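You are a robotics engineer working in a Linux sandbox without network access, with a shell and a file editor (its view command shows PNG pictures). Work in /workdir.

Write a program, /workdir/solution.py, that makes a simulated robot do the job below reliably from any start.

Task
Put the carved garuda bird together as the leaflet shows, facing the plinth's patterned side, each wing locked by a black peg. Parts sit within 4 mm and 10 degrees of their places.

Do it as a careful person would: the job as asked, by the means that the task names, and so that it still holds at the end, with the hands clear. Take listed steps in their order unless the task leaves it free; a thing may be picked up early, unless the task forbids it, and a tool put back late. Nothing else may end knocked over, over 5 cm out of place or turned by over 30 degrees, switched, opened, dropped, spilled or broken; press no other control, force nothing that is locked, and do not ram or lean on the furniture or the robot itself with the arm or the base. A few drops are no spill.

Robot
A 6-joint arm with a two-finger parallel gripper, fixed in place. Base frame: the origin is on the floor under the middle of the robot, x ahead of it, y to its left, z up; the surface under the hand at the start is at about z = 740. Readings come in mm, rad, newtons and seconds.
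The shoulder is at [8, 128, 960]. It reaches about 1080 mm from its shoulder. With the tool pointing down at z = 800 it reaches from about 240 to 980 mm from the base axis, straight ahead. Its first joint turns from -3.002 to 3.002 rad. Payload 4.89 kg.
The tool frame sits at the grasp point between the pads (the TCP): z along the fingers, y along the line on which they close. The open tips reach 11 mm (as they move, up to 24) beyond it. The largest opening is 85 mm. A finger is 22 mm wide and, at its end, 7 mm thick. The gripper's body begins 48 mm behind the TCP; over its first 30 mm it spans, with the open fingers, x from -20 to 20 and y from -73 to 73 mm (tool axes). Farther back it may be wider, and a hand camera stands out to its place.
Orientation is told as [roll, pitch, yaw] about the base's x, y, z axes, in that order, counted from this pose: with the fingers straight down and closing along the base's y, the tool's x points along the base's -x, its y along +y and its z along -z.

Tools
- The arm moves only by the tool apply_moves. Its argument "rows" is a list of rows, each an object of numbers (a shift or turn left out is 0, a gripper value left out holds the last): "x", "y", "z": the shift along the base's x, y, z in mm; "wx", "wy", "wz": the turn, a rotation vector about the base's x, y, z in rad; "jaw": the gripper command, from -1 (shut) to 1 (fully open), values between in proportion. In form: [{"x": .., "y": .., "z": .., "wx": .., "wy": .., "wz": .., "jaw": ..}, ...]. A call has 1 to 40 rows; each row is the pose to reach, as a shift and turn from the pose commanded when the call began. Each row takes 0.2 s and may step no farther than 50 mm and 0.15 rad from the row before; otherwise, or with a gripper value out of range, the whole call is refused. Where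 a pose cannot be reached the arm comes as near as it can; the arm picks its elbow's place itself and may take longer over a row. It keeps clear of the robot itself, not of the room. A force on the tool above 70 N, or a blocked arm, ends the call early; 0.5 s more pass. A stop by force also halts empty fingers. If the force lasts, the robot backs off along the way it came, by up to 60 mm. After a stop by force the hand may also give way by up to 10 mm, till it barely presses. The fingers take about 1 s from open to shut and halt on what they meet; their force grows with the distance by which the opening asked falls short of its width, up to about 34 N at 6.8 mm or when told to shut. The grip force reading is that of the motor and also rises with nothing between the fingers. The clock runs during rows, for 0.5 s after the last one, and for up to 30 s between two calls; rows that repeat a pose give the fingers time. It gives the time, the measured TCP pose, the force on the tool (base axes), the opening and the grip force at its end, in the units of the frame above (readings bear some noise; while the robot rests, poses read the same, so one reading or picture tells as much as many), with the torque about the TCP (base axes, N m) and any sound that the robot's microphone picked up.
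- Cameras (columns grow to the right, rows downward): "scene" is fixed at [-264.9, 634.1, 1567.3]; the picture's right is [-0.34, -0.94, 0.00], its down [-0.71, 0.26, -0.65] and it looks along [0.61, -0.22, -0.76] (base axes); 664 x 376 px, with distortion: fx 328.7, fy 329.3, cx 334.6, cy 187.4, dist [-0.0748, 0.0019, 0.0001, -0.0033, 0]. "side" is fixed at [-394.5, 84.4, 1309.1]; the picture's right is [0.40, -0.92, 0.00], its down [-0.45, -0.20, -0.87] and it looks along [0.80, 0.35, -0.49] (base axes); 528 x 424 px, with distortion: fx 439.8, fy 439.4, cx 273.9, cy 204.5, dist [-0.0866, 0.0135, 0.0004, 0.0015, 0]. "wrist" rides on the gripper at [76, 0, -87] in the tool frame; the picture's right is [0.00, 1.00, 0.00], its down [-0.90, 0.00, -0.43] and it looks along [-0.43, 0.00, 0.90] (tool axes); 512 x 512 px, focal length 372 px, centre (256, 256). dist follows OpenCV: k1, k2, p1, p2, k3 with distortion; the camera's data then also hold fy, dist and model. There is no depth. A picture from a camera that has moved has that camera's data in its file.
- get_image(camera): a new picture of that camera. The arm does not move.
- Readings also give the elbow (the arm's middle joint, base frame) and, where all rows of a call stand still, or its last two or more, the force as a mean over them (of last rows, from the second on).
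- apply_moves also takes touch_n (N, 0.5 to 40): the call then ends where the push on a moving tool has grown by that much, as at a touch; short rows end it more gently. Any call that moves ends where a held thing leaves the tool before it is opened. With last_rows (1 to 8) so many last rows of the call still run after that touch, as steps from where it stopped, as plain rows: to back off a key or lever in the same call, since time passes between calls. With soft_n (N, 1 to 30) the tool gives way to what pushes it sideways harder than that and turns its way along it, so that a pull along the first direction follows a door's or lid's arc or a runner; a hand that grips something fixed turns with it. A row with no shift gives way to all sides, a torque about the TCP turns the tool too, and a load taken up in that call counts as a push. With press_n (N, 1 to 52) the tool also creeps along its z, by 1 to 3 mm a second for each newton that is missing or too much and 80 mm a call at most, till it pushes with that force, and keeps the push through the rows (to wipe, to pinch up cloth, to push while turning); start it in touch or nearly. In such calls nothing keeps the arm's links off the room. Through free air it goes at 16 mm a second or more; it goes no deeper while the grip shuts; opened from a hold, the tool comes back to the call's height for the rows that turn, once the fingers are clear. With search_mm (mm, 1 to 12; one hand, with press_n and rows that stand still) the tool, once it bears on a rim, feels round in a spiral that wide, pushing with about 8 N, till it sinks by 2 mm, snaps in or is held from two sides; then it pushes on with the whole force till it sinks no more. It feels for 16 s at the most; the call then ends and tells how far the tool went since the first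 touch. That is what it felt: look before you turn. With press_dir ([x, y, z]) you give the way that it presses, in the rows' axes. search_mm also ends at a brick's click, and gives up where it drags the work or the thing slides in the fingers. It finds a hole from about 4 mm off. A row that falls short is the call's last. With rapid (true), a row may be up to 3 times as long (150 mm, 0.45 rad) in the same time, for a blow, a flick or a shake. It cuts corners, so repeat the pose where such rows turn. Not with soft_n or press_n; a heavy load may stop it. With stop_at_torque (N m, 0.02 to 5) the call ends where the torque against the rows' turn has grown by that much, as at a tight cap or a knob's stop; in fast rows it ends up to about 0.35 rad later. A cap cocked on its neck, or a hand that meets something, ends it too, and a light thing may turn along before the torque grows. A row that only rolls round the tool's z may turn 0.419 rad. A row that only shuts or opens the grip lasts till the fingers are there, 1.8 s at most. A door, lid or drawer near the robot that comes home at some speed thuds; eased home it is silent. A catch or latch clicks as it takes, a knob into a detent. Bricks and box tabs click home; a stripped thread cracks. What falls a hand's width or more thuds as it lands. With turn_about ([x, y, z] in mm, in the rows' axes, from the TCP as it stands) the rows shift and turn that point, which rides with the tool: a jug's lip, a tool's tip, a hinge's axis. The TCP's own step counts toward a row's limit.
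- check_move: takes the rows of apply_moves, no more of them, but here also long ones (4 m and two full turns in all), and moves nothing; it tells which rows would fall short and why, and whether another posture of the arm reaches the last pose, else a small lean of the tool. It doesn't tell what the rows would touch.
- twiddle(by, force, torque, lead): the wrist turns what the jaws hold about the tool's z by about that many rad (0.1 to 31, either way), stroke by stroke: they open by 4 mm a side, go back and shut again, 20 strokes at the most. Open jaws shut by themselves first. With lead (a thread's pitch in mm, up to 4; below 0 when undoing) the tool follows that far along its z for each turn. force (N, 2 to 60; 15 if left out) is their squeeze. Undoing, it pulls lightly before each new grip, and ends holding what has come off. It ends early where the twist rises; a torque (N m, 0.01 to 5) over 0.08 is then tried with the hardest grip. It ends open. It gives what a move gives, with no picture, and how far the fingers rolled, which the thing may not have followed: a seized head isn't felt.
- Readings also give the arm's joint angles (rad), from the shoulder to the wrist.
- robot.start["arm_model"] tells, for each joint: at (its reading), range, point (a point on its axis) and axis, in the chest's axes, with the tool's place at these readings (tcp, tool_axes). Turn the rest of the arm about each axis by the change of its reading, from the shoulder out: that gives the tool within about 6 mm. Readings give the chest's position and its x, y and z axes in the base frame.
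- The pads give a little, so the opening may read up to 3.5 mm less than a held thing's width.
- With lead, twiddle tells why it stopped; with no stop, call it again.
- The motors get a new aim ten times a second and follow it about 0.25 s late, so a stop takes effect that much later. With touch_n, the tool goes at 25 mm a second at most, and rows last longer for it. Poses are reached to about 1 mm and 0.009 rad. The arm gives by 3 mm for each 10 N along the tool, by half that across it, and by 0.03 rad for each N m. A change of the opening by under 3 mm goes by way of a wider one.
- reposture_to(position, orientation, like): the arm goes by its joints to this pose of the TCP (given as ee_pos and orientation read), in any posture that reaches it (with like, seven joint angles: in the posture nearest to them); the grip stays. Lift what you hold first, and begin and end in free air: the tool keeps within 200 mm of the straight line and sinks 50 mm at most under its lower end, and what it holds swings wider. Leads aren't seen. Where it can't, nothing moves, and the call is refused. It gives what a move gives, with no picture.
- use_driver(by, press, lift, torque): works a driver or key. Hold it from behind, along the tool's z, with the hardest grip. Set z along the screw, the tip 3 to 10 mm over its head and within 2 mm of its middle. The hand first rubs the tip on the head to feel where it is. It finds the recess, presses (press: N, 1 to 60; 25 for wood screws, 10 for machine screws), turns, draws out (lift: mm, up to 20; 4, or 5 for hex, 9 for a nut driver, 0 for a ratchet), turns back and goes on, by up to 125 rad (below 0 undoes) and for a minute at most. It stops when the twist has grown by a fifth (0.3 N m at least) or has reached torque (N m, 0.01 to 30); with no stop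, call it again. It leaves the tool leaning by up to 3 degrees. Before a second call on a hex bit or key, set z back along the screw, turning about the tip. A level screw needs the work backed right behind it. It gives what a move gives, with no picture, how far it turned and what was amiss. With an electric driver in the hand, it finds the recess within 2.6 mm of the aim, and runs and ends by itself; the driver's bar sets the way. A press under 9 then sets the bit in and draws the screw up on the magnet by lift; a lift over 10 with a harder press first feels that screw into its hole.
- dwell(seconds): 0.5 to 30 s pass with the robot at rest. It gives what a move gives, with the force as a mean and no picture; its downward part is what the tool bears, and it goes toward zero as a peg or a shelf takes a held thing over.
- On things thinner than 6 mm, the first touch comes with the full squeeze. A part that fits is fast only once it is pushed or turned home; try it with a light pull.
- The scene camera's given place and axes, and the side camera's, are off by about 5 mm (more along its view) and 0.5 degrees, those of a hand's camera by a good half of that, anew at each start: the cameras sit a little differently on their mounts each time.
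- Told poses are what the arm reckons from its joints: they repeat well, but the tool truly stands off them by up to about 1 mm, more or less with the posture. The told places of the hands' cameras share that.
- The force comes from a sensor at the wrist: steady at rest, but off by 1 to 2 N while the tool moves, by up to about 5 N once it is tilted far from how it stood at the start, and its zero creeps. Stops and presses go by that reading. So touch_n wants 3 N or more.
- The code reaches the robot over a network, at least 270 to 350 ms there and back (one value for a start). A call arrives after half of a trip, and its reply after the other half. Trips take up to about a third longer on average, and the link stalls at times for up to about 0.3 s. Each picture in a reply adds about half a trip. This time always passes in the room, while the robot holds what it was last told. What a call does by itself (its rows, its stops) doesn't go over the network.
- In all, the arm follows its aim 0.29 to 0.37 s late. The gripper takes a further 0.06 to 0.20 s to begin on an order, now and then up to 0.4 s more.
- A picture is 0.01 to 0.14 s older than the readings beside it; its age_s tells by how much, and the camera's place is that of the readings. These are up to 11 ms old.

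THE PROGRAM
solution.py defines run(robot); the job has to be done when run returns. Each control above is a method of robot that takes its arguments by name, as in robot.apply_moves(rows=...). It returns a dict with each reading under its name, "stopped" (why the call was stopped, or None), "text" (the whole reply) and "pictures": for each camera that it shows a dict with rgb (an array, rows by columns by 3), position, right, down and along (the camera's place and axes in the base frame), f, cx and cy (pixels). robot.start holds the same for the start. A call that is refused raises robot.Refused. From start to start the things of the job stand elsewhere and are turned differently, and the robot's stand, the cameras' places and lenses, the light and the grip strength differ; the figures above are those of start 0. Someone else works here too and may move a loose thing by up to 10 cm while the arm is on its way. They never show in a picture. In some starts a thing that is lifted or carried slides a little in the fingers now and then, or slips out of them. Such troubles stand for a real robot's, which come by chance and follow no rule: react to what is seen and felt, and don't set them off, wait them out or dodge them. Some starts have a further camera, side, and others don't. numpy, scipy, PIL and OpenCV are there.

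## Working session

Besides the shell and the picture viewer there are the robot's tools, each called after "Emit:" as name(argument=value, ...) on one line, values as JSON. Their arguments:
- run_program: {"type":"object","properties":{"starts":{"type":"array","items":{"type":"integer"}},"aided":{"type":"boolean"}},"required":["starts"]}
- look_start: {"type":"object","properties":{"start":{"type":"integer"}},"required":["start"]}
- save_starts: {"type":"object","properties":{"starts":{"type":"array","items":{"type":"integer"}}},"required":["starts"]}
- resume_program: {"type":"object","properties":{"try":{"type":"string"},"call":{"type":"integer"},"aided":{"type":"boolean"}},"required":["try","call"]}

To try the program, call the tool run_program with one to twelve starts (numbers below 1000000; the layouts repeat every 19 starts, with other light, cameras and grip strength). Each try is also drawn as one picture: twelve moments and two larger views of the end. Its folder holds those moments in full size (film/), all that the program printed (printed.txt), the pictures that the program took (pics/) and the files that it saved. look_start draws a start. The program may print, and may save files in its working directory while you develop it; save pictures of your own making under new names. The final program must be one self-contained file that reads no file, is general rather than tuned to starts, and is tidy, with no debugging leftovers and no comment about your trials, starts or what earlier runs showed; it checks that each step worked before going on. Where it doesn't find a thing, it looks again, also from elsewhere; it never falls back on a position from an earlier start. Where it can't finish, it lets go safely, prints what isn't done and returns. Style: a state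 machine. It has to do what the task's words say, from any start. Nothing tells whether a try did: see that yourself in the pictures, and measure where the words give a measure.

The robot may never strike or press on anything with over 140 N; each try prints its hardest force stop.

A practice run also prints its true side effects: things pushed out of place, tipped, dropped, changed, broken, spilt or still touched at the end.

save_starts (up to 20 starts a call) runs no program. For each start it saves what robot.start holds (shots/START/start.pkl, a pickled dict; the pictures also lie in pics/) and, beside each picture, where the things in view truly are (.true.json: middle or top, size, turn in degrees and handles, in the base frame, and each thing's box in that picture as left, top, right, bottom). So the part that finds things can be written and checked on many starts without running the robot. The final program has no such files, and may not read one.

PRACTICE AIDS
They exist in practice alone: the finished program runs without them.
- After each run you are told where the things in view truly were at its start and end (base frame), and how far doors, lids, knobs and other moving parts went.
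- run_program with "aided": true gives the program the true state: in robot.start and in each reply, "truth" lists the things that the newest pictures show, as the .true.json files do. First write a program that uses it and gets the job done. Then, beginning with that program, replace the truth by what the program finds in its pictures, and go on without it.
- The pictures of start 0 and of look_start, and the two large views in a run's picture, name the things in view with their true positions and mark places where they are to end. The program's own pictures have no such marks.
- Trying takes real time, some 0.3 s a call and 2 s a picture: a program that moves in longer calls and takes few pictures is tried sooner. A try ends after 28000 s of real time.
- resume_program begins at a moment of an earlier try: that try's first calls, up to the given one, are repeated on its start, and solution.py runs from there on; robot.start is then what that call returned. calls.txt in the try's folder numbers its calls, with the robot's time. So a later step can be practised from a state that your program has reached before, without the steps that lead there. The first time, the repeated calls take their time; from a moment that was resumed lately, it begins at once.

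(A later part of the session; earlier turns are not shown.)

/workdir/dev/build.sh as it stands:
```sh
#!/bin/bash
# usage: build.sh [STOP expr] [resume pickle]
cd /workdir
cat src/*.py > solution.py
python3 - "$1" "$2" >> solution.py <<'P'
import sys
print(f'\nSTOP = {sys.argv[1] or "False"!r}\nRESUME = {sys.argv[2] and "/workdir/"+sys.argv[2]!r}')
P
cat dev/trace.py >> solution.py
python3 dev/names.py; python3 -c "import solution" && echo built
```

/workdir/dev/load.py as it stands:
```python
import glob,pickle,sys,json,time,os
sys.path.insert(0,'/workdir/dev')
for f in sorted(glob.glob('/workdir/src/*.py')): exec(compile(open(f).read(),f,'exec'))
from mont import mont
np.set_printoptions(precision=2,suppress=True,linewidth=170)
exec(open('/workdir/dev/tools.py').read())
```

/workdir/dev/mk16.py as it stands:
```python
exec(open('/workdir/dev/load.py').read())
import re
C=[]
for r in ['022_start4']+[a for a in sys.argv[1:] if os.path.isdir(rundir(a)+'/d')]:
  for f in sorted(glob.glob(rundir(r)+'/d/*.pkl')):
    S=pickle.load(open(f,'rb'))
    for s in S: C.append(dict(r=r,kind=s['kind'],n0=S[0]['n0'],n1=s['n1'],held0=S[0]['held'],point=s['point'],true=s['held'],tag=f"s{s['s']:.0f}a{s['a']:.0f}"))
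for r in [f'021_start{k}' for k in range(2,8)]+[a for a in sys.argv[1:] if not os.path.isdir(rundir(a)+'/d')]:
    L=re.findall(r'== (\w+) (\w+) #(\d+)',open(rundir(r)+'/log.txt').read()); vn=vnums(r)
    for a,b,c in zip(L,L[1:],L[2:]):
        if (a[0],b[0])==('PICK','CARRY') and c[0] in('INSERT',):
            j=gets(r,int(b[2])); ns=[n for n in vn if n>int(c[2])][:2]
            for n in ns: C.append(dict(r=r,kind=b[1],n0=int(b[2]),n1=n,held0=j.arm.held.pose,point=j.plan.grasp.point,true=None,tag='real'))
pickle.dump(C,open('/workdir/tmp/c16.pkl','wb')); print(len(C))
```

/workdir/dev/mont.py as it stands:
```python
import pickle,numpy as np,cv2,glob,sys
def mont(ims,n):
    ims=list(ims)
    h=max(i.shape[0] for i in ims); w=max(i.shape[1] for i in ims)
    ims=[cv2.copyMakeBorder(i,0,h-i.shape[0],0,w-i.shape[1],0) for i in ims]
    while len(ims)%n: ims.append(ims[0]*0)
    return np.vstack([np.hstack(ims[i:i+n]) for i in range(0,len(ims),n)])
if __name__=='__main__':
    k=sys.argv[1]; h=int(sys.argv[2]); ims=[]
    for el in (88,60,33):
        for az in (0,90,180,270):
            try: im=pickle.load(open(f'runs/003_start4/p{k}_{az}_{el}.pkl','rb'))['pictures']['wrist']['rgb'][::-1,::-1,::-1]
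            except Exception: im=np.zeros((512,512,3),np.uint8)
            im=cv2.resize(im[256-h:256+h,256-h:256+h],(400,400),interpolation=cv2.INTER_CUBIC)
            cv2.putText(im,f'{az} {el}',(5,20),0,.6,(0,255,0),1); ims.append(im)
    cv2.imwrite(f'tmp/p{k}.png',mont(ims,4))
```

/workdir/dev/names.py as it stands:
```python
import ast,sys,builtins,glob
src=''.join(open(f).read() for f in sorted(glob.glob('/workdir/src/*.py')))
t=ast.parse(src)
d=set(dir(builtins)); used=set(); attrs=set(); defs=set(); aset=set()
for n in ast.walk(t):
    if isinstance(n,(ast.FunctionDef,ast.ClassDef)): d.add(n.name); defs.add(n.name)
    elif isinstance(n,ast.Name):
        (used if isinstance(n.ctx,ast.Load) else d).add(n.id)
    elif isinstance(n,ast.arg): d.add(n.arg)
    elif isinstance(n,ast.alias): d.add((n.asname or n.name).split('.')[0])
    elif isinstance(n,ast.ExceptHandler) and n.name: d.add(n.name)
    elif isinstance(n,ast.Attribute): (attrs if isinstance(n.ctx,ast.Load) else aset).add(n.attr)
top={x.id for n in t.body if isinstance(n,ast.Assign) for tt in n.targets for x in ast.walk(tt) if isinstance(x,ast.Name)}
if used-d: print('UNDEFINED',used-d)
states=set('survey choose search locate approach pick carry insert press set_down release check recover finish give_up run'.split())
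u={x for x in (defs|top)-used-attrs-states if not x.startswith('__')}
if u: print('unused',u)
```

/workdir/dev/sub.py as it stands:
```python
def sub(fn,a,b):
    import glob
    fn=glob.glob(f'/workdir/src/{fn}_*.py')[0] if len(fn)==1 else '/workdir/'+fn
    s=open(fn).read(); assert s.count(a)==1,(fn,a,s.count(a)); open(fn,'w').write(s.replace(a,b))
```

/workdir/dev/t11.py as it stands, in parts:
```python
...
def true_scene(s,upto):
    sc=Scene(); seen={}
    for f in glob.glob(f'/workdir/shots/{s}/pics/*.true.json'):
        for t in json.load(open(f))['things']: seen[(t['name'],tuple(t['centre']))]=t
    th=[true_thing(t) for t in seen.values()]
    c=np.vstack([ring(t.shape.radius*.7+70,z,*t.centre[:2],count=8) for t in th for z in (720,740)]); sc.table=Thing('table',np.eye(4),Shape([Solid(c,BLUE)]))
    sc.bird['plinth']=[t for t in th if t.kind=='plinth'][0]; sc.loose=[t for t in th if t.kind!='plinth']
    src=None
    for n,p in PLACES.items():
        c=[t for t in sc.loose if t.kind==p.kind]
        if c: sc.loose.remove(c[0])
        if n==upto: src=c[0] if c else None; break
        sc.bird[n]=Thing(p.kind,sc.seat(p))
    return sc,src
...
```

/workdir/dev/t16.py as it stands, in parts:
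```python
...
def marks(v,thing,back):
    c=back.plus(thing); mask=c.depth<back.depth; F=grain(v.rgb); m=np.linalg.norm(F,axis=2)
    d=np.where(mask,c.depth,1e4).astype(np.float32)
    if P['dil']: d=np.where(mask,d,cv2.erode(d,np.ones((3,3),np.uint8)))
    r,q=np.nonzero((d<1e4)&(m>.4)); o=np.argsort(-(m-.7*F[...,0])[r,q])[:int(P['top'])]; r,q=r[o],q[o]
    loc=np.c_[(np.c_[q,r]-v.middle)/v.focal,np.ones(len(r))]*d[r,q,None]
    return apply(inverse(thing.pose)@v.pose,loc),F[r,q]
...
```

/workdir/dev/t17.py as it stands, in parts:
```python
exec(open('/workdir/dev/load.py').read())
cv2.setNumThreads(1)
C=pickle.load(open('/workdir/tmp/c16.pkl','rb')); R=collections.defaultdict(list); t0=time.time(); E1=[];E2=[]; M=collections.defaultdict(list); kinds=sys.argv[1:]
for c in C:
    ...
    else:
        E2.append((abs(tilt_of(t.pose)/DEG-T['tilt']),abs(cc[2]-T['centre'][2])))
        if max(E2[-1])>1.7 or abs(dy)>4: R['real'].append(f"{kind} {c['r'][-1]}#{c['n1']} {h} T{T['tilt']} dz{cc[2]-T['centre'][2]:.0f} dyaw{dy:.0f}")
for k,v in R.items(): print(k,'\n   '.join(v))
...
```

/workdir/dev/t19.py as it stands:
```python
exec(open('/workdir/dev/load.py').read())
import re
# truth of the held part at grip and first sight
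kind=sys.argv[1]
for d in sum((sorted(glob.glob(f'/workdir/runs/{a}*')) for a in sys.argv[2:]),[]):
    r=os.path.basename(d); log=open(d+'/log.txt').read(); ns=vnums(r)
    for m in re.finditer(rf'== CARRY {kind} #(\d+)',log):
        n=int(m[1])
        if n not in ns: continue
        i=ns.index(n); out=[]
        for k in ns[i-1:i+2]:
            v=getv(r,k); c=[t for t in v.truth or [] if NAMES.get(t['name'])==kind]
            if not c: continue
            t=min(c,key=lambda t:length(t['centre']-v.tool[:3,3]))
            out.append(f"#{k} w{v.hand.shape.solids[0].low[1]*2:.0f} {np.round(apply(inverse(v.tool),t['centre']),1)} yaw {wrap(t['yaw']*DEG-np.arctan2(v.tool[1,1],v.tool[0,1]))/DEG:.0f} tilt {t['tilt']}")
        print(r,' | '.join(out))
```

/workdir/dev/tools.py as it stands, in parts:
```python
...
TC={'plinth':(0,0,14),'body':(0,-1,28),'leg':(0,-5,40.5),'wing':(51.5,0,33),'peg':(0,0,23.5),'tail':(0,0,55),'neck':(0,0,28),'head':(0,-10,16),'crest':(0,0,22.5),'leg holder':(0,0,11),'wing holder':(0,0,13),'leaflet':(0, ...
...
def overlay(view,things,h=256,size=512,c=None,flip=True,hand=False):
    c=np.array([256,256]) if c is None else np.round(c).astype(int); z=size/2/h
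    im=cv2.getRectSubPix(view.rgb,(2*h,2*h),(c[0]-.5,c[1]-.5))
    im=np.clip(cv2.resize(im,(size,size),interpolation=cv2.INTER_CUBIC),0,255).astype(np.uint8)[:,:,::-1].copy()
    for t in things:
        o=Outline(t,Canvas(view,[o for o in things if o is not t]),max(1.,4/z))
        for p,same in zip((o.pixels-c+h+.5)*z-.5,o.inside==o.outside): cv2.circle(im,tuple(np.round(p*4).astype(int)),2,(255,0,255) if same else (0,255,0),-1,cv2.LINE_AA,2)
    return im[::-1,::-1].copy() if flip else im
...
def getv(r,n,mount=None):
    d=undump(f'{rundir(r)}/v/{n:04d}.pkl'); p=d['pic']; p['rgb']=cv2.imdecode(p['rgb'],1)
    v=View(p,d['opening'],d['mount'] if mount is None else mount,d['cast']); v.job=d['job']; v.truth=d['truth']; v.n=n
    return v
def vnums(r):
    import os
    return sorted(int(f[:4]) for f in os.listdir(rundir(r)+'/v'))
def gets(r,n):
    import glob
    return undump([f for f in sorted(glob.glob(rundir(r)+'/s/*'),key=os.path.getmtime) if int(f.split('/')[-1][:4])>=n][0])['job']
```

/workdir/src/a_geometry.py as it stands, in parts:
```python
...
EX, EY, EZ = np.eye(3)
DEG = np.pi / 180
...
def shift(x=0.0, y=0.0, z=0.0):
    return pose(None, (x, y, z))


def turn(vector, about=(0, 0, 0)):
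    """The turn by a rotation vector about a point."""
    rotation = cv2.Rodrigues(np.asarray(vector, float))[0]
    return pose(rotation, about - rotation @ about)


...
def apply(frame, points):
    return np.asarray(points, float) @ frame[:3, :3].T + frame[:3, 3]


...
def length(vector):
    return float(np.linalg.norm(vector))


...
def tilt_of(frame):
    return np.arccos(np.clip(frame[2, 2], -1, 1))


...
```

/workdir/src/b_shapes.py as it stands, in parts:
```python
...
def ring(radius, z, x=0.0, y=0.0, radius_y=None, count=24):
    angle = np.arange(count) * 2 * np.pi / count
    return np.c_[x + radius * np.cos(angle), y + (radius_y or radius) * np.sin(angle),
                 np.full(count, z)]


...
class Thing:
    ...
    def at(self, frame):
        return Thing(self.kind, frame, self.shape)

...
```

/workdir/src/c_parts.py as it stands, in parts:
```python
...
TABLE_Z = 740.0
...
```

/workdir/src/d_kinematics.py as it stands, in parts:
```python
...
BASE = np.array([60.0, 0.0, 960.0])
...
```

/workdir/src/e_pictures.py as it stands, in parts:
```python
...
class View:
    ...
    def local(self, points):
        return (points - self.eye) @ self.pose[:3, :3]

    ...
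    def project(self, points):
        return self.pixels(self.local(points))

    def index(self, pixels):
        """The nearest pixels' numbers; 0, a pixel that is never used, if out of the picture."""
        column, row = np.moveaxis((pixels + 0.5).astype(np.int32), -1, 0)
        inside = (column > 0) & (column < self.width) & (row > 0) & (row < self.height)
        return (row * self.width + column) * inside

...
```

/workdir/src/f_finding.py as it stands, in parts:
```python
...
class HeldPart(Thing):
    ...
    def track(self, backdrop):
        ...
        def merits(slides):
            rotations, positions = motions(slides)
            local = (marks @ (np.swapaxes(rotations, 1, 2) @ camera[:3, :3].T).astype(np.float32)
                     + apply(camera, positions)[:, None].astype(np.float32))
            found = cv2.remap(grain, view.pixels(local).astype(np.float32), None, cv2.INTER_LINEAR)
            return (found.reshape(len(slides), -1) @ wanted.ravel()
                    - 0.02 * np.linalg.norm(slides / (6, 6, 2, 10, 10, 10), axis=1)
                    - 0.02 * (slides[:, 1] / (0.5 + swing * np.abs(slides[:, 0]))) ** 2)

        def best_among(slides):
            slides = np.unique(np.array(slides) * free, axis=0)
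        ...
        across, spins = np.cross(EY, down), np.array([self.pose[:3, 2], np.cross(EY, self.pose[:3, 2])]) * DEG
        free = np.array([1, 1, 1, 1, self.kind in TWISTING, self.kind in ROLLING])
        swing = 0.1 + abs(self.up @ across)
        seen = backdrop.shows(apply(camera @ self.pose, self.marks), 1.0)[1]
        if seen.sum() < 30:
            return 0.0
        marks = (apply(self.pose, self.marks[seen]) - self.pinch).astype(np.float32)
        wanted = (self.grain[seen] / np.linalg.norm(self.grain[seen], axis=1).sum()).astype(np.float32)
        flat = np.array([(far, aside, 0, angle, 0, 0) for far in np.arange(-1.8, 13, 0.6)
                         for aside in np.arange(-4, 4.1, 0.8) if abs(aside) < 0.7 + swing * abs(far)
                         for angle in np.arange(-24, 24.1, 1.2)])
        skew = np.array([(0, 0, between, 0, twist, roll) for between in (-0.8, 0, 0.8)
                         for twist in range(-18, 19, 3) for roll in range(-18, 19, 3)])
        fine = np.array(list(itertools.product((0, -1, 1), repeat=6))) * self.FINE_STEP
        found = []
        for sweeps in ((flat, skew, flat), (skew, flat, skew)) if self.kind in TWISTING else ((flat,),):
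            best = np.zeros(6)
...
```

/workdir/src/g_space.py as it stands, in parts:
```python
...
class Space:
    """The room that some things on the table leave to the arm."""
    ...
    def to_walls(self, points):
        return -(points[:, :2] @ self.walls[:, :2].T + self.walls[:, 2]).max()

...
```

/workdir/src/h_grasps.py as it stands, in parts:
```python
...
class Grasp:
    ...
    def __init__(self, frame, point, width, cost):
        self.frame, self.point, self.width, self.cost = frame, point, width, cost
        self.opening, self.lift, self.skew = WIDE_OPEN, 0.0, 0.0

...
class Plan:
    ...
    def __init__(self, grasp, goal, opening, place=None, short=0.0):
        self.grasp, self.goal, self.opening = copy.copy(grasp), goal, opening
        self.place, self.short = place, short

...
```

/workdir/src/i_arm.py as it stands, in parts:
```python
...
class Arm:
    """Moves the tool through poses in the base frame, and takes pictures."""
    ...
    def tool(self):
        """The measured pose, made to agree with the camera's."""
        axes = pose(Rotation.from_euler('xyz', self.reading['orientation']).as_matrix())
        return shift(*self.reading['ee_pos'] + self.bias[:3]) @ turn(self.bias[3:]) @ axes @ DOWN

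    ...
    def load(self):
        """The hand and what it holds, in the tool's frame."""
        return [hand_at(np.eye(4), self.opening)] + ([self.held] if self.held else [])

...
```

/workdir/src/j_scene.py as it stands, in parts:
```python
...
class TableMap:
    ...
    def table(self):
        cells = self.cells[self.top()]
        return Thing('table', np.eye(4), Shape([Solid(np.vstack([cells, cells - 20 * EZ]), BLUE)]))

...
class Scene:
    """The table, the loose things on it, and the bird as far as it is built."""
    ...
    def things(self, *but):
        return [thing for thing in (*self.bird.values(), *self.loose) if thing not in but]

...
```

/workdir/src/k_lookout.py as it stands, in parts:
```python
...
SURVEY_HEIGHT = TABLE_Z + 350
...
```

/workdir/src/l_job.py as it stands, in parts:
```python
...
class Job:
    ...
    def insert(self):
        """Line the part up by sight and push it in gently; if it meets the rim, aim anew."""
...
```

View /workdir/tmp/r.png

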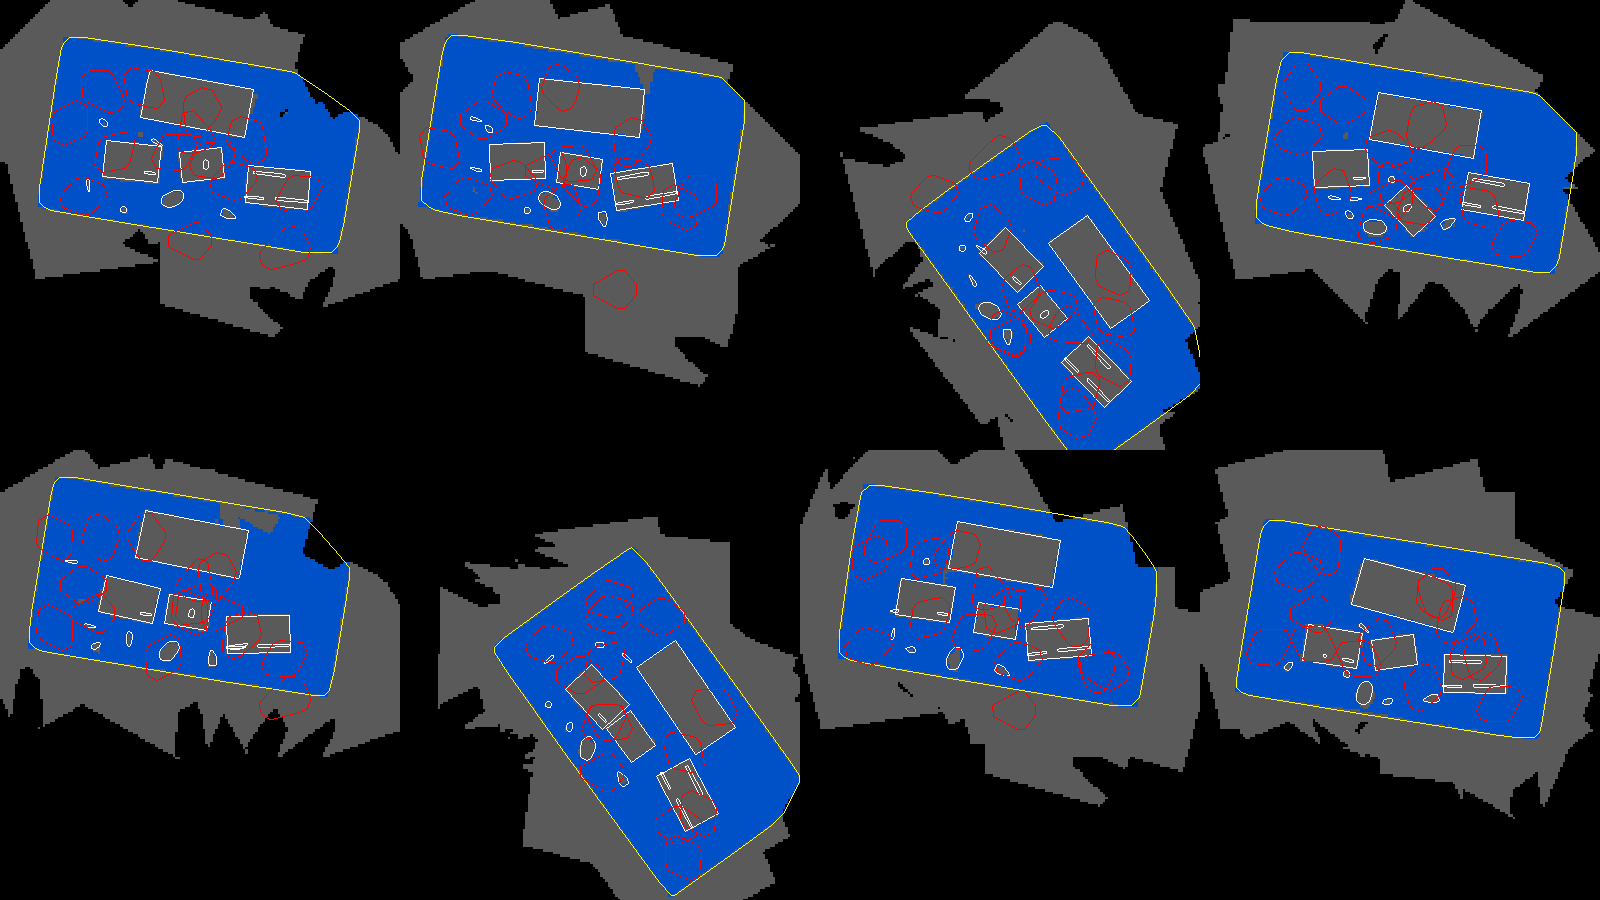

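```bash
cd /workdir && cat > tmp/e.py <<'P'
import sys; sys.path.insert(0,'/workdir/dev')
from sub import sub
sub('g',"def __init__(self, table, things, floor=TABLE_Z + 20):","def __init__(self, open_floor, things, floor=TABLE_Z + 20):")
sub('g',"""        # Walls may stand anywhere beyond the table and the robot's own place.
        room = np.vstack([table.vertices, ring(480, 0, *BASE[:2])])[:, :2]
        self.walls = ConvexHull(room).equations
""","""        self.walls = ConvexHull(open_floor[:, :2]).equations
""")
sub('g',"""        return margin < min(self.to_walls(wrist) - 45, wrist[:, 2].min() - TABLE_Z - 45,
""","""        return margin < min(self.to_walls(wrist) - 60, self.to_walls(hand) - 15,
                            wrist[:, 2].min() - TABLE_Z - 45,
""")
sub('j',"""    def __init__(self):
        self.table = None
""","""    def __init__(self, start):
        self.table, self.own_place = None, np.vstack([ring(480, 0, *BASE[:2]), ring(170, 0, *start[:2, 3])])
""")
sub('j',"""    def space(self, *but):
        return Space(self.table, self.things(*but))
""","""    def open_floor(self):
        \"\"\"The corners of the table and of the robot's own place; walls may stand anywhere beyond.\"\"\"
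        return np.vstack([self.table.vertices, self.own_place])

    def space(self, *but):
        return Space(self.open_floor(), self.things(*but))
""")
sub('k',"Space(self.scene.table, [], SURVEY_HEIGHT - 65)","Space(self.scene.open_floor(), [], SURVEY_HEIGHT - 65)")
sub('l',"""        self.arm, self.scene = Arm(robot), Scene()
""","""        self.arm = Arm(robot)
        self.scene = Scene(self.arm.tool)
""")
P
python3 tmp/e.py; sed -i 's/sc=Scene();/sc=Scene(shift(400,350));/' dev/t11.py
W=170 dev/lg 024_start13 255 385 "^[A-Z_]+:|held|lean|locate|t3 |t5 |sight|SEATED"; echo; W=170 dev/lg 024_start13 425 452 "^[A-Z_]+:|held|lean|locate|t3 |t5 |sight|SEATED"
```

```text
 like 0.83 [locate] peg [ 12.3 496.4 746.5] yaw 119.1 tilt 90.4 | err [ 0.3 -0.6 0.5] tyaw -100 ttilt 90
 like 0.84 [locate] peg [ 12.3 496.4 746.5] yaw 122.6 tilt 90.4 | err [ 0.3 -0.6 0.5] tyaw -100 ttilt 90
 None w12 open 36/28 lift 25 cost 5.0 short 0.0 tcp [-15.74 -16.96 47. ] z [ 0.68 0.73 -0. ] y [ 0.73 -0.68 0. ] lean 0/25
 left peg w12 open 36/28 lift 25 cost 6.9 short 12.0 tcp [-23.06 -1.01 47.14] z [ 0.71 0.03 -0.71] y [-0.04 1. 0. ] lean 42/45
 held 1.12 0.2s peg [-90.2 539.5 770.6] yaw 179.9 tilt 83.8 | err [-0.2 -0.5 0.6] tyaw -65 ttilt 83
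 #269 move 17 [ 0. 0. -20.] j9.0 t3 -> [-113.5, 541.7, 769.0] F[-0.6, -0.4, 2.4] w12.0 row 17: TOUCH
 like 0.81 [locate] peg [-90.1 539.7 745.2] yaw 176.5 tilt 83.6 | err [-0.1 -1.3 0.2] tyaw -64 ttilt 83
 like 0.82 [locate] peg [-90.1 539.7 745.2] yaw 158.1 tilt 83.7 | err [-0.1 -1.3 0.2] tyaw -64 ttilt 83
 None w12 open 36/28 lift 25 cost 5.0 short 0.0 tcp [-16.6 -16.12 47. ] z [ 0.72 0.7 -0. ] y [ 0.7 -0.72 0. ] lean 6/23
 left peg w12 open 36/28 lift 25 cost 2.2 short 12.0 tcp [-18.97 -7.86 47.14] z [ 0.65 0.27 -0.71] y [-0.38 0.92 0. ] lean 39/45
 held 0.95 0.1s peg [-90. 540.1 770.2] yaw -134.9 tilt 83.8 | err [ 0. -0.9 0.2] tyaw -14 ttilt 84
 #292 move 17 [ 0. 0. -20.] j9.0 t3 -> [-106.2, 524.4, 769.5] F[0.0, 0.3, 1.6] w12.0 row 16: TOUCH
 like 0.89 [locate] peg [-87. 538.6 745.5] yaw -124.3 tilt 83.2 | err [-0. -1.4 0.5] tyaw -16 ttilt 83
 like 0.89 [locate] peg [-87.1 538.6 745.5] yaw 101.6 tilt 83.0 | err [-0.1 -1.4 0.5] tyaw -16 ttilt 83
 right peg w12 open 36/28 lift 25 cost 2.2 short 9.0 tcp [-19.75 -5.62 47.14] z [ 0.68 0.19 -0.71] y [-0.27 0.96 0. ] lean 38/45
 held 0.45 0.3s peg [393.2 564. 921.4] yaw -39.2 tilt 2.3 | err [ 3.2 -2. 0.4] tyaw 83 ttilt 0
 sight 0.6s out 24.0 gap 56.0 tipoff [ 1.82 0.37 55.97] ang 2.3 inhand [-2.13 0.08 2.83] [0. 2.4 0. ]
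 held 0.57 0.1s peg [390.6 565.4 903.9] yaw -39.6 tilt 0.7 | err [ 3.6 -1.6 -0.1] tyaw 82 ttilt 2
 sight 0.5s out 6.6 gap 38.6 tipoff [-0.3 -0.75 38.61] ang 0.6 inhand [-2.26 0. 2.85] [-0. 2.8 0. ]
 #318 move 15 [ 0.1 0.3 -31.6] j9.0 t5 -> [368.8, 575.9, 894.9] F[0.4, 0.7, 2.3] w12.4 
 held 0.38 0.1s peg [391.2 565.6 871.8] yaw -39.6 tilt 1.3 | err [ 3.2 -1.4 -0.2] tyaw 82 ttilt 3
 sight 0.6s out -25.5 gap 6.5 tipoff [0.31 0.14 6.48] ang 1.3 inhand [-2.25 0.08 2.98] [0. 4.2 0. ]
 SEATED right peg like 0.84 gap 0.66 beside 0.02 ang 0.6 peg [389.5 565.2 865.9] yaw -9.1 tilt 0.6 | err [ 0.5 -0.8 0.9] tyaw 80 ttilt 0
 like 0.84 [locate] peg [-62.3 754.8 746.3] yaw -107.9 tilt 88.5 | err [ 0.7 -1.2 0.3] tyaw -93 ttilt 89
 like 0.84 [locate] peg [-62.3 754.8 746.3] yaw -157.8 tilt 88.7 | err [ 0.7 -1.2 0.3] tyaw -93 ttilt 89
 None w12 open 36/28 lift 25 cost 6.2 short 0.0 tcp [ -2.4 -23.01 47. ] z [ 0.1 0.99 -0. ] y [ 0.99 -0.1 0. ] lean 20/18
 left peg w12 open 36/28 lift 25 cost 2.2 short 12.0 tcp [ -7.86 -18.97 47.14] z [ 0.27 0.65 -0.71] y [-0.92 0.38 0. ] lean 39/45
 held 0.62 0.2s peg [-90.1 540.1 770.3] yaw -45.3 tilt 83.7 | err [-0.1 -0.9 -0.7] tyaw -56 ttilt 86
 #348 move 17 [ 0. 0. -20.] j9.0 t3 -> [-67.9, 543.3, 770.3] F[0.6, -0.4, 0.1] w12.0 row 16: TOUCH
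 like 0.80 [locate] peg [-89.5 538.7 745.4] yaw -51.3 tilt 83.4 | err [ 0.5 -0.3 0.4] tyaw 16 ttilt 83
 like 0.80 [locate] peg [-89.5 538.7 745.4] yaw -80.9 tilt 83.4 | err [ 0.5 -0.3 0.4] tyaw 16 ttilt 83
 left peg w12 open 36/28 lift 25 cost 2.9 short 6.0 tcp [ -5.41 -16.47 52.13] z [ 0.16 0.48 -0.87] y [-0.95 0.31 0. ] lean 53/30
 held 0.72 0.3s peg [422.5 561. 920.9] yaw 90.4 tilt 0.6 | err [-2.5 -0. -0.1] tyaw 164 ttilt 0
 sight 0.7s out 23.5 gap 55.5 tipoff [ 0.68 2.12 55.49] ang 0.6 inhand [-2.2 -0.08 2.59] [-0. 0.2 -0. ]
 held 0.75 0.1s peg [424.8 559.9 903. ] yaw 90.7 tilt 0.6 | err [-2.2 -0.1 -1. ] tyaw 164 ttilt 1
 sight 0.5s out 5.8 gap 37.8 tipoff [ 0.5 0.23 37.81] ang 0.5 inhand [-2.26 0. 2.67] [0. 0.8 0. ]
 #372 move 17 [ 0.4 -0.2 -34. ] j9.0 t5 -> [445.8, 554.3, 925.6] F[-0.8, -1.0, 1.4] w12.4 row 6: TOUCH
 held 0.71 0.1s peg [426.3 560. 896.4] yaw 90.8 tilt 2.2 | err [-1.7 0. -0.6] tyaw 164 ttilt 1
 sight 0.6s out -0.8 gap 31.2 tipoff [-0.37 -2.01 31.24] ang 2.2 inhand [-2.09 0.07 2.85] [-0. 3.2 0. ]
 held 0.76 0.1s peg [424.7 559.2 902.5] yaw 90.7 tilt 0.6 | err [-2.3 0.2 -0.5] tyaw 164 ttilt 1
 sight 0.5s out 5.5 gap 37.5 tipoff [-0.78 0.39 37.53] ang 0.6 inhand [-2.24 0. 2.68] [-0. 1.2 0. ]
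 #376 move 17 [ 0.6 0.1 -33.7] j9.0 t5 -> [446.1, 554.2, 925.7] F[-1.4, -1.4, 1.1] w12.4 row 6: TOUCH
 held 0.73 0.1s peg [426.5 559.7 896.5] yaw 90.8 tilt 3.2 | err [-1.5 -0.3 -0.5] tyaw 164 ttilt 1
 sight 0.6s out -0.7 gap 31.3 tipoff [-0.64 -2.73 31.27] ang 3.1 inhand [-2.05 0.08 2.88] [0. 4.2 0. ]
 held 0.75 0.2s peg [424.4 558.8 902.8] yaw 90.8 tilt 0.4 | err [-2.6 -0.2 -1.2] tyaw 164 ttilt 1
 sight 0.6s out 5.7 gap 37.7 tipoff [-0.54 0.81 37.71] ang 0.4 inhand [-2.32 0.08 2.75] [0. 1.4 0. ]
 #380 move 17 [ -0.5 0.6 -33.8] j9.0 t5 -> [443.9, 554.5, 898.4] F[-0.9, -0.8, 0.3] w12.4 
 held 0.47 0.1s peg [423.4 560.4 869.5] yaw 90.7 tilt 1.0 | err [-2.6 0.4 -0.5] tyaw 164 ttilt 2
 sight 0.6s out -27.7 gap 4.3 tipoff [1.43 2.46 4.26] ang 1.0 inhand [-2.41 -0.15 2.84] [-0. 0.4 0. ]

 like 0.87 [locate] neck [171.3 445.3 751.8] yaw -105.6 tilt 96.3 | err [ 0.3 -0.7 0.8] tyaw 174 ttilt 97
 like 0.87 [locate] neck [171.3 445.3 751.7] yaw -105.5 tilt 96.3 | err [ 0.3 -0.7 0.7] tyaw 174 ttilt 97
 neck w20 open 44/36 lift 25 cost 6.9 short 0 tcp [-24.08 5.04 40.23] z [ 0.85 -0.18 -0.5 ] y [0.2 0.98 0. ] lean 41/60
 held 0.55 0.8s neck [404.1 538.5 926.4] yaw 81.1 tilt 1.1 | err [ 0.1 -0.5 0.4] tyaw -13 ttilt 0
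 sight 1.3s out 24.4 gap 37.2 tipoff [ 0.31 -1.06 37.22] ang 1.3 inhand [0.02 0.15 0.1 ] [-0.65 -1.19 -0.38]
 held 0.62 0.5s neck [403.8 539.4 907.6] yaw 80.6 tilt 1.6 | err [-0.2 -0.6 -0.4] tyaw -13 ttilt 2
 sight 1.0s out 5.9 gap 18.7 tipoff [ 1.82 -0.55 18.73] ang 1.7 inhand [-0.19 0.15 -0.14] [-0.64 -3.19 -0.39]
 #443 move 10 [ -0.2 -0.6 -20.1] j9.0 t5 -> [394.4, 516.1, 915.5] F[1.5, 0.5, -0.6] w18.4 row 6: TOUCH
 held 0.56 0.4s neck [403.3 537.6 901.7] yaw 80.7 tilt 0.3 | err [ 0.3 -0.4 -0.3] tyaw -13 ttilt 4
 sight 0.9s out 0.1 gap 12.9 tipoff [-1.02 0.02 12.93] ang 0.4 inhand [ 0. 0.15 -0.26] [-0.64 -2.79 -0.39]
 held 0.62 0.4s neck [403.2 538.4 907.8] yaw 80.1 tilt 1.0 | err [ 0.2 -0.6 0.8] tyaw -14 ttilt 4
 sight 0.9s out 5.9 gap 18.7 tipoff [-1.37 1.01 18.7 ] ang 0.9 inhand [-0.22 0.15 -0.28] [-0.64 -2.19 -0.38]
 #447 move 10 [ 0.6 0.6 -21.2] j9.0 t5 -> [394.7, 517.6, 902.5] F[1.2, 0.1, 3.9] w18.4 
 held 0.53 0.4s neck [403.8 539.4 888.9] yaw 79.2 tilt 3.3 | err [-0.2 -0.6 -0.1] tyaw -13 ttilt 1
 sight 0.9s out -12.5 gap 0.3 tipoff [ 2.48 -0.76 0.33] ang 3.5 inhand [ 0.24 0.15 -0.24] [ 0.63 -5.01 0.4 ]
```

```bash
cd /workdir && W=180 dev/lg 024_start14 205 250 "^[A-Z_]+:|held|lean|t8 |t5 |sight|SEATED|^ +body|^ +plinth"; W=170 dev/lg 024_start8 230 246 "best 0.[0-2].*review|^==|like.*best_of"
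```

```text
 right wing w7 open 31/23 lift 25 cost 0.0 short 0 tcp [48. 0. 24.63] z [ 0. 0. -1.] y [0. 1. 0.] lean 0/0
 held 0.86 0.2s wing [518.5 154.1 887.2] yaw 125.7 tilt 0.3 | err [ 1.5 -2.9 3.2] tyaw 126 ttilt 4
 sight 0.5s out 25.0 gap 47.0 tipoff [46.99 0.22 0.1 ] ang 0.4 inhand [-0. -0.08 -0. ] [ 0. -0. 0.]
 body [582.7 56.9 845.7] yaw -54.2 tilt 0.3 | err [-0.3 -1.1 -0.3] tyaw -54 ttilt 0
 plinth [577.5 53.2 754. ] yaw -54.3 tilt 0.0 | err [ 0.5 -0.8 0. ] tyaw -54 ttilt 0
 held 0.91 0.2s wing [530.3 138.8 888.1] yaw 125.7 tilt 0.2 | err [ 2.3 -3.2 3.1] tyaw 126 ttilt 3
 sight 0.5s out 6.0 gap 28.0 tipoff [28. -0.36 0.95] ang 0.3 inhand [-0. 0. -0.] [ 0. -0. 0.]
 body [582.8 57. 845.7] yaw -54.1 tilt 0.1 | err [-0.2 -1. -0.3] tyaw -54 ttilt 0
 plinth [577.8 53. 754. ] yaw -54.3 tilt 0.0 | err [ 0.8 -1. 0. ] tyaw -54 ttilt 0
 #220 move 8 [ 9.6 -13.7 -0. ] j9.0 t5 -> [541.3, 122.5, 880.1] F[-0.8, -0.2, 0.4] w7.2 stops so far:1, the hardest at 70 N
 held 0.80 0.1s wing [539.4 125. 888.4] yaw 126.0 tilt 0.1 | err [ 1.4 -3. 3.4] tyaw 127 ttilt 4
 sight 0.8s out -9.1 gap 12.9 tipoff [12.93 -0.16 0.9 ] ang 0.2 inhand [-0. 0. -0.] [ 0. -0. 0.]
 body [583.7 55.2 845.9] yaw -53.8 tilt 0.4 | err [-0.3 -1.8 -1.1] tyaw -54 ttilt 2
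 plinth [577.4 53.3 754. ] yaw -54.2 tilt 0.0 | err [ 0.4 -0.7 0. ] tyaw -54 ttilt 0
 #222 move 9 [ 9. -13.2 0.4] j9.0 t8 -> [550.0, 110.8, 882.2] F[-2.4, 4.1, 4.8] w7.2 stops so far:1, the hardest at 70 N
 held 0.44 0.1s wing [547.8 113.7 889.8] yaw 126.0 tilt 0.9 | err [ 1.8 -2.3 1.8] tyaw 127 ttilt 4
 sight 0.9s out -11.7 gap 10.3 tipoff [10.31 -0.85 3.56] ang 0.9 inhand [-0.3 0. 0.6] [-0. 0.8 0. ]
 body [590.5 45.4 845.8] yaw -53.6 tilt 0.1 | err [-1.5 -1.6 -2.2] tyaw -55 ttilt 5
 plinth [579.9 50.4 754. ] yaw -54.3 tilt 0.0 | err [-0.1 -0.6 0. ] tyaw -54 ttilt 0
 SEATED right wing like 0.82 gap 10.70 beside 1.59 ang 8.4 wing [539.3 124.1 879.7] yaw 127.2 tilt 7.9 | err [ 0.3 -1.9 0.7] tyaw 127 ttilt 8
 right wing w7 open 31/23 lift 25 cost 0.0 short 0 tcp [48. 0. 24.63] z [ 0. 0. -1.] y [0. 1. 0.] lean 8/0
 #239 move 12 [ 10.2 -12.8 8.2] j9.0 t8 -> [553.1, 108.6, 879.8] F[-0.7, 1.3, 0.9] w7.2 stops so far:1, the hardest at 70 N
 held 0.58 0.1s wing [551. 111.3 887.8] yaw 125.3 tilt 0.3 | err [ 1. -0.7 -0.2] tyaw 126 ttilt 0
 sight 0.8s out -21.6 gap 0.4 tipoff [0.41 0.11 0.75] ang 0.5 inhand [ 0. 0. -0.] [-0. -0. 0.]
 body [587. 51.1 845.9] yaw -56.3 tilt 0.4 | err [-1. -0.9 -1.1] tyaw -56 ttilt 1
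 plinth [580. 50.3 754. ] yaw -54.4 tilt 0.0 | err [-0. -0.7 0. ] tyaw -54 ttilt 0
 SEATED right wing like 0.85 gap 1.06 beside 0.85 ang 3.8 wing [547.4 115. 884.4] yaw 125.7 tilt 3.4 | err [ 0.4 -1. -0.6] tyaw 126 ttilt 3
 best 0.29 [review 1] crest [243.6 358.7 769.7] yaw -25.8 tilt 58.3 | err [-7.4 -2.3 -3.3] tyaw -9 ttilt 0
== CHOOSE wing #235 clock 440.2 cpu 63 real 344
== SEARCH wing #235 clock 440.2 cpu 63 real 344
 like 0.73 [best_of] crest [250.9 361. 773.5] yaw 169.7 tilt 0.0 | err [-0.1 -0. 0.5] tyaw -9 ttilt 0
 like 0.73 [best_of] crest [250.8 361.1 773.5] yaw -10.1 tilt 0.0 | err [-0.2 0.1 0.5] tyaw -9 ttilt 0
 like 0.73 [best_of] crest [250.7 361.1 773.5] yaw -10.1 tilt 0.0 | err [-0.3 0.1 0.5] tyaw -9 ttilt 0
 like 0.73 [best_of] crest [250.8 361.1 773.5] yaw 169.8 tilt 0.0 | err [-0.2 0.1 0.5] tyaw -9 ttilt 0
== CHOOSE wing #244 clock 459.5 cpu 65 real 356
== LOCATE peg #244 clock 459.5 cpu 65 real 356
```

```bash
cd /workdir && python3 dev/t19.py wing 023 024 | cut -c1-200 | grep -vE "tilt 0 .*tilt 0 .*tilt 0"; W=180 dev/lg 024_start14 195 212 "locate|pick|t6"; cat > dev/oh.py <<'P'
exec(open('/workdir/dev/load.py').read())
# held overlays: oh.py size half run:n ...   (belief after the picture)
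size,h=int(sys.argv[1]),int(sys.argv[2]); ims=[]
for a in sys.argv[3:]:
    r,n=a.split(':'); ns=vnums(r); n=min(k for k in ns if k>=int(n)); v=getv(r,n); H=getv(r,ns[ns.index(n)+1]).job.arm.held or gets(r,n).arm.held
    t=H.at(v.tool@H.pose); im=overlay(v,[t],h,size,v.project(t.centre)); cv2.putText(im,a[-8:],(5,20),0,.6,(0,0,255),2); ims.append(im)
cv2.imwrite('/workdir/tmp/r.png',mont(ims,min(len(ims),1600//size)))
P
grep -E "== (CARRY|INSERT) peg" runs/024_start13/log.txt | cut -c1-30; python3 dev/oh.py 400 80 024_start13:311 024_start13:315 024_start13:365 024_start13:369
```

```text
024_start14 #209 w31 [-4.4  0.1 36.5] yaw -90 tilt 0 | #212 w7 [-3.7  0.4 -8.3] yaw -90 tilt 0 | #217 w7 [-6.5 -1.  -5. ] yaw -90 tilt 4
 like 0.82 [locate] wing [ 790.2 -251.3 792.9] yaw -62.2 tilt 0.0 | err [-0.8 0.7 -0.1] tyaw -62 ttilt 0
 like 0.82 [locate] wing [ 790.2 -251.3 792.9] yaw -62.2 tilt 0.0 | err [-0.8 0.7 -0.1] tyaw -62 ttilt 0
 like 0.82 [locate] wing [ 790.2 -251.3 792.9] yaw -62.2 tilt 0.0 | err [-0.8 0.7 -0.1] tyaw -62 ttilt 0
 best 0.79 [pick 1] wing [ 790.1 -251.1 792.9] yaw -62.1 tilt 0.0 | err [-0.9 0.9 -0.1] tyaw -62 ttilt 0
 #210 move 12 [ -0.2 0.2 -44.9] j9.0 t6 -> [789.2, -247.6, 784.7] F[-1.1, 0.3, 0.5] w31.2 stops so far:1, the hardest at 70 N
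== CARRY peg #263 clock 513.8 
== CARRY peg #286 clock 557.5 
== CARRY peg #310 clock 608.2 
== INSERT peg #314 clock 623.1
== CARRY peg #342 clock 675.4 
== CARRY peg #365 clock 725.0 
== INSERT peg #368 clock 736.1
```

View /workdir/tmp/r.png

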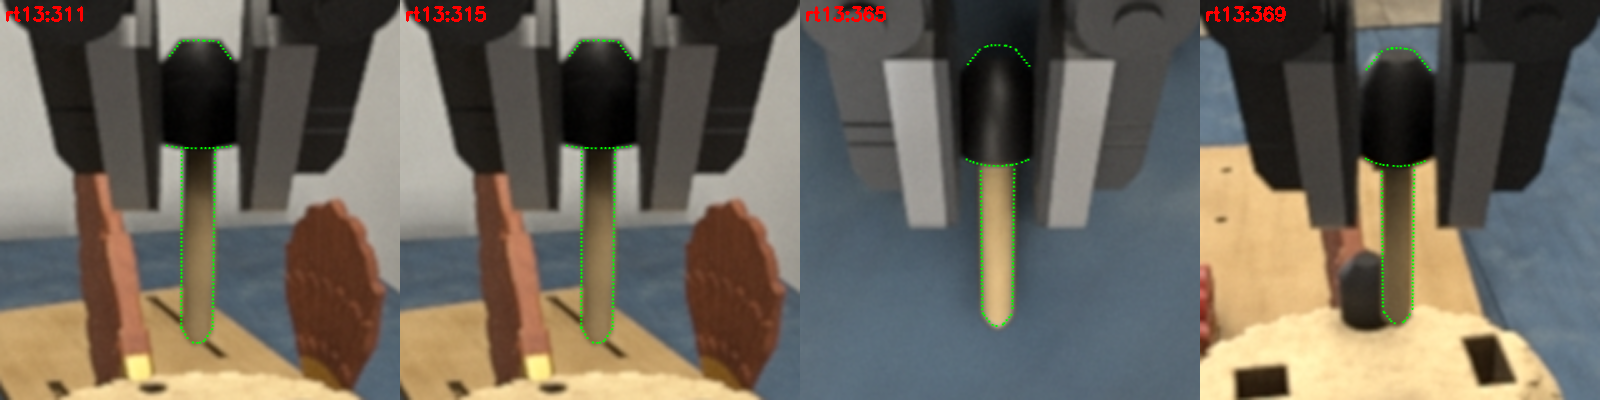

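```bash
cd /workdir && cat > tmp/b.py <<'P'
exec(open('/workdir/dev/load.py').read())
r='024_start14'; v0,v1=getv(r,212),getv(r,217); H=gets(r,212).arm.held; print(H.pinch)
T=shift(0,0,3.3)@turn(-4*DEG*EY,H.pinch)@H.pose; T2=shift(0,0,3.3)@turn(4*DEG*EY,H.pinch)@H.pose
print(apply(T,TC['wing']),apply(T2,TC['wing']))
ims=[overlay(v0,[],170,530,(256,340)),overlay(v1,[],170,530,(256,340)),overlay(v1,[H.at(v1.tool@T2)],170,530,(256,340))]
cv2.imwrite('tmp/r.png',mont(ims,3))
P
python3 tmp/b.py
```

```text
[ 0.25 -0.38 10.72]
[-1.95 -0.43 -5.17] [-4.6  -0.43 -4.68]
```

View /workdir/tmp/r.png

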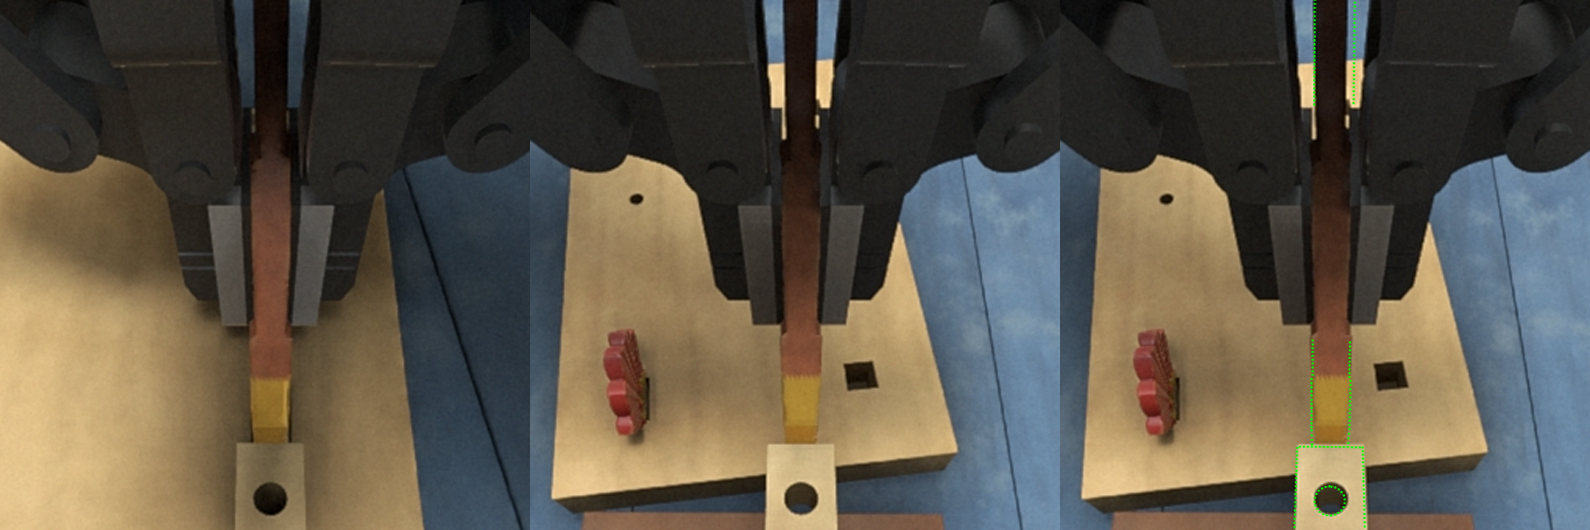

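```bash
cd /workdir && python3 dev/mk16.py 023_start2 023_start7 024_start8 024_start10 024_start11 024_start13 024_start14 024_start16 && cat > tmp/e.py <<'P'
import sys; sys.path.insert(0,'/workdir/dev')
from sub import sub
sub('f',"""                    - 0.02 * (slides[:, 1] / (0.5 + swing * np.abs(slides[:, 0]))) ** 2)
""","""                    - 0.02 * (slides[:, 1] / (0.5 + swing * np.abs(slides[:, 0]))) ** 2
                    - KD * np.abs(np.linalg.norm(local[:, ::20].mean(1), axis=1) - distance))
""")
sub('f',"""        flat = np.array(""","""        # A change of light makes a part look smaller or larger, just as a change of distance does.
        distance = length(apply(camera, marks[::20].mean(0) + self.pinch))
        flat = np.array(""")
sub('dev/t17.py',"cv2.setNumThreads(1)\n","cv2.setNumThreads(1); KD=float(os.environ.get('KD',0))\n")
sub('dev/t17.py',"""        E2.append((abs(tilt_of(t.pose)/DEG-T['tilt']),abs(cc[2]-T['centre'][2])))
        if max(E2[-1])>1.7 or abs(dy)>4: R['real'].append(f"{kind} {c['r'][-1]}#{c['n1']} {h} T{T['tilt']} dz{cc[2]-T['centre'][2]:.0f} dyaw{dy:.0f}")""","""        E2.append((abs(tilt_of(t.pose)/DEG-T['tilt']),length(cc-T['centre'])))
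        if max(E2[-1])>2.4 or abs(dy)>4: R['real'].append(f"{kind} {c['r']}#{c['n1']} {h} T{T['tilt']} e{E2[-1][1]:.1f} dyaw{dy:.0f}")""")
P
python3 tmp/e.py; (KD=0 python3 dev/t17.py > tmp/o1.txt 2>&1 &); KD=0.04 python3 dev/t17.py; sleep 10; cat tmp/o1.txt
```

```text
314
syn crest s7a-13>[-0.9  0.1 -0.9 -0.   3.  -0. ] e5.7 dyaw0
real wing 021_start3#162 [ 4.5  0.   3.1 -0.   7.2  0. ] T6 e3.1 dyaw0
   wing 021_start3#164 [ 4.   0.2  2.8 -0.   8.   0. ] T6 e2.4 dyaw0
   wing 021_start3#330 [ 0.  0.  0. -0. -0. -0.] T0 e2.8 dyaw-1
   wing 021_start4#160 [-0.  0. -0. -0. -0.  0.] T0 e3.3 dyaw1
   peg 021_start4#319 [-0.7  0.7  0.8  0.   5.8 -0. ] T7 e3.1 dyaw0
   wing 021_start6#161 [ 0.  0. -0. -0. -0.  0.] T2 e2.9 dyaw0
   wing 021_start6#227 [ 0.  0. -0.  0. -0.  0.] T0 e2.7 dyaw-1
   neck 024_start13#440 [-0.   0.2  0.  -1.3 -0.2 -0.7] T0 e0.8 dyaw5
   wing 024_start14#217 [-0.  -0.1 -0.  -0.  -0.   0. ] T4 e4.6 dyaw-0
   wing 024_start14#219 [-0.  0. -0. -0. -0.  0.] T3 e5.0 dyaw-0
   wing 024_start16#199 [ 0.  0. -0.  0. -0. -0.] T0 e2.6 dyaw1
   wing 024_start16#201 [ 0.  0. -0.  0. -0. -0.] T0 e2.5 dyaw1
[0.69 1.12] [0.38 1.19] {'body': 0.97, 'crest': 0.35, 'head': 0.7, 'leg': 0.72, 'neck': 0.55, 'tail': 0.34, 'wing': 0.23, 'peg': 0.39} 243.66131854057312
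syn neck s7a-2>[ 2.3  0.1  5.4 -0.7 -2.8 -1.3] e1.5 dyaw1
real wing 021_start3#330 [ 0.  0.  0. -0. -0. -0.] T0 e2.8 dyaw-1
   peg 021_start3#384 [-1.7  0.1  2.3 -0.   2.8  0. ] T0 e1.5 dyaw0
   peg 021_start3#439 [-2.2  0.2  2.6 -0.   1.4 -0. ] T1 e3.4 dyaw0
   wing 021_start4#160 [-0.  0. -0. -0. -0.  0.] T0 e3.3 dyaw1
   peg 021_start4#399 [-1.1 -0.2  1.3 -0.   2.4 -0. ] T1 e2.5 dyaw0
   wing 021_start6#161 [ 0.  0. -0. -0. -0.  0.] T2 e2.9 dyaw0
   wing 021_start6#227 [ 0.  0. -0.  0. -0.  0.] T0 e2.7 dyaw-1
   peg 024_start10#254 [-1.5  0.1  1.9  0.   3.   0. ] T0 e2.7 dyaw0
   peg 024_start10#256 [-1.9  0.1  2.6  0.   3.2  0. ] T3 e3.1 dyaw0
   peg 024_start10#286 [-2.5  0.   3.  -0.   0.8  0. ] T0 e3.1 dyaw0
   peg 024_start10#288 [-2.6  0.1  3.2 -0.   1.6  0. ] T1 e3.0 dyaw0
   peg 024_start11#229 [-1.3  0.   1.5  0.   2.6  0. ] T0 e2.4 dyaw0
   peg 024_start11#231 [-1.4  0.   1.6  0.   2.6  0. ] T2 e2.7 dyaw0
   peg 024_start13#315 [-2.1  0.1  2.8  0.   2.4  0. ] T0 e3.8 dyaw0
   peg 024_start13#317 [-2.8  0.   3.6  0.   4.   0. ] T2 e4.6 dyaw0
   peg 024_start13#369 [-2.2 -0.1  2.6  0.   0.2 -0. ] T0 e2.5 dyaw0
   neck 024_start13#440 [ 0.   0.1  0.1 -0.6 -1.2 -0.4] T0 e0.6 dyaw4
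   wing 024_start14#217 [-0.  -0.1 -0.  -0.  -0.   0. ] T4 e4.6 dyaw-0
   wing 024_start14#219 [-0.  0. -0. -0. -0.  0.] T3 e5.0 dyaw-0
   peg 024_start14#270 [-2.1 -0.4  1.6  0.  -1.4 -0. ] T1 e2.7 dyaw0
   wing 024_start16#199 [ 0.  0. -0.  0. -0. -0.] T0 e2.6 dyaw1
   wing 024_start16#201 [ 0.  0. -0.  0. -0. -0.] T0 e2.5 dyaw1
[0.56 0.63] [0.42 1.26] {'body': 1.15, 'crest': 0.39, 'head': 0.71, 'leg': 0.79, 'neck': 0.55, 'tail': 0.37, 'wing': 0.25, 'peg': 0.4} 243.44373035430908
```

```bash
cd /workdir && cat > tmp/e.py <<'P'
import sys; sys.path.insert(0,'/workdir/dev')
from sub import sub
sub('f',"- KD * np.abs(","- 0.04 * (self.kind == 'peg') * np.abs(")
sub('f',"# A change of light makes a part look smaller or larger, just as a change of distance does.","# A change of light makes the thin peg look smaller or larger, as a change of distance does.")
P
python3 tmp/e.py; dev/build.sh "job.setbacks>9"; df -h /workdir | tail -1; du -sh runs/024_start8
```

```text
unused {'shove'}
built
/dev/vda        252G   16G   66G  20% /
827M	runs/024_start8
```

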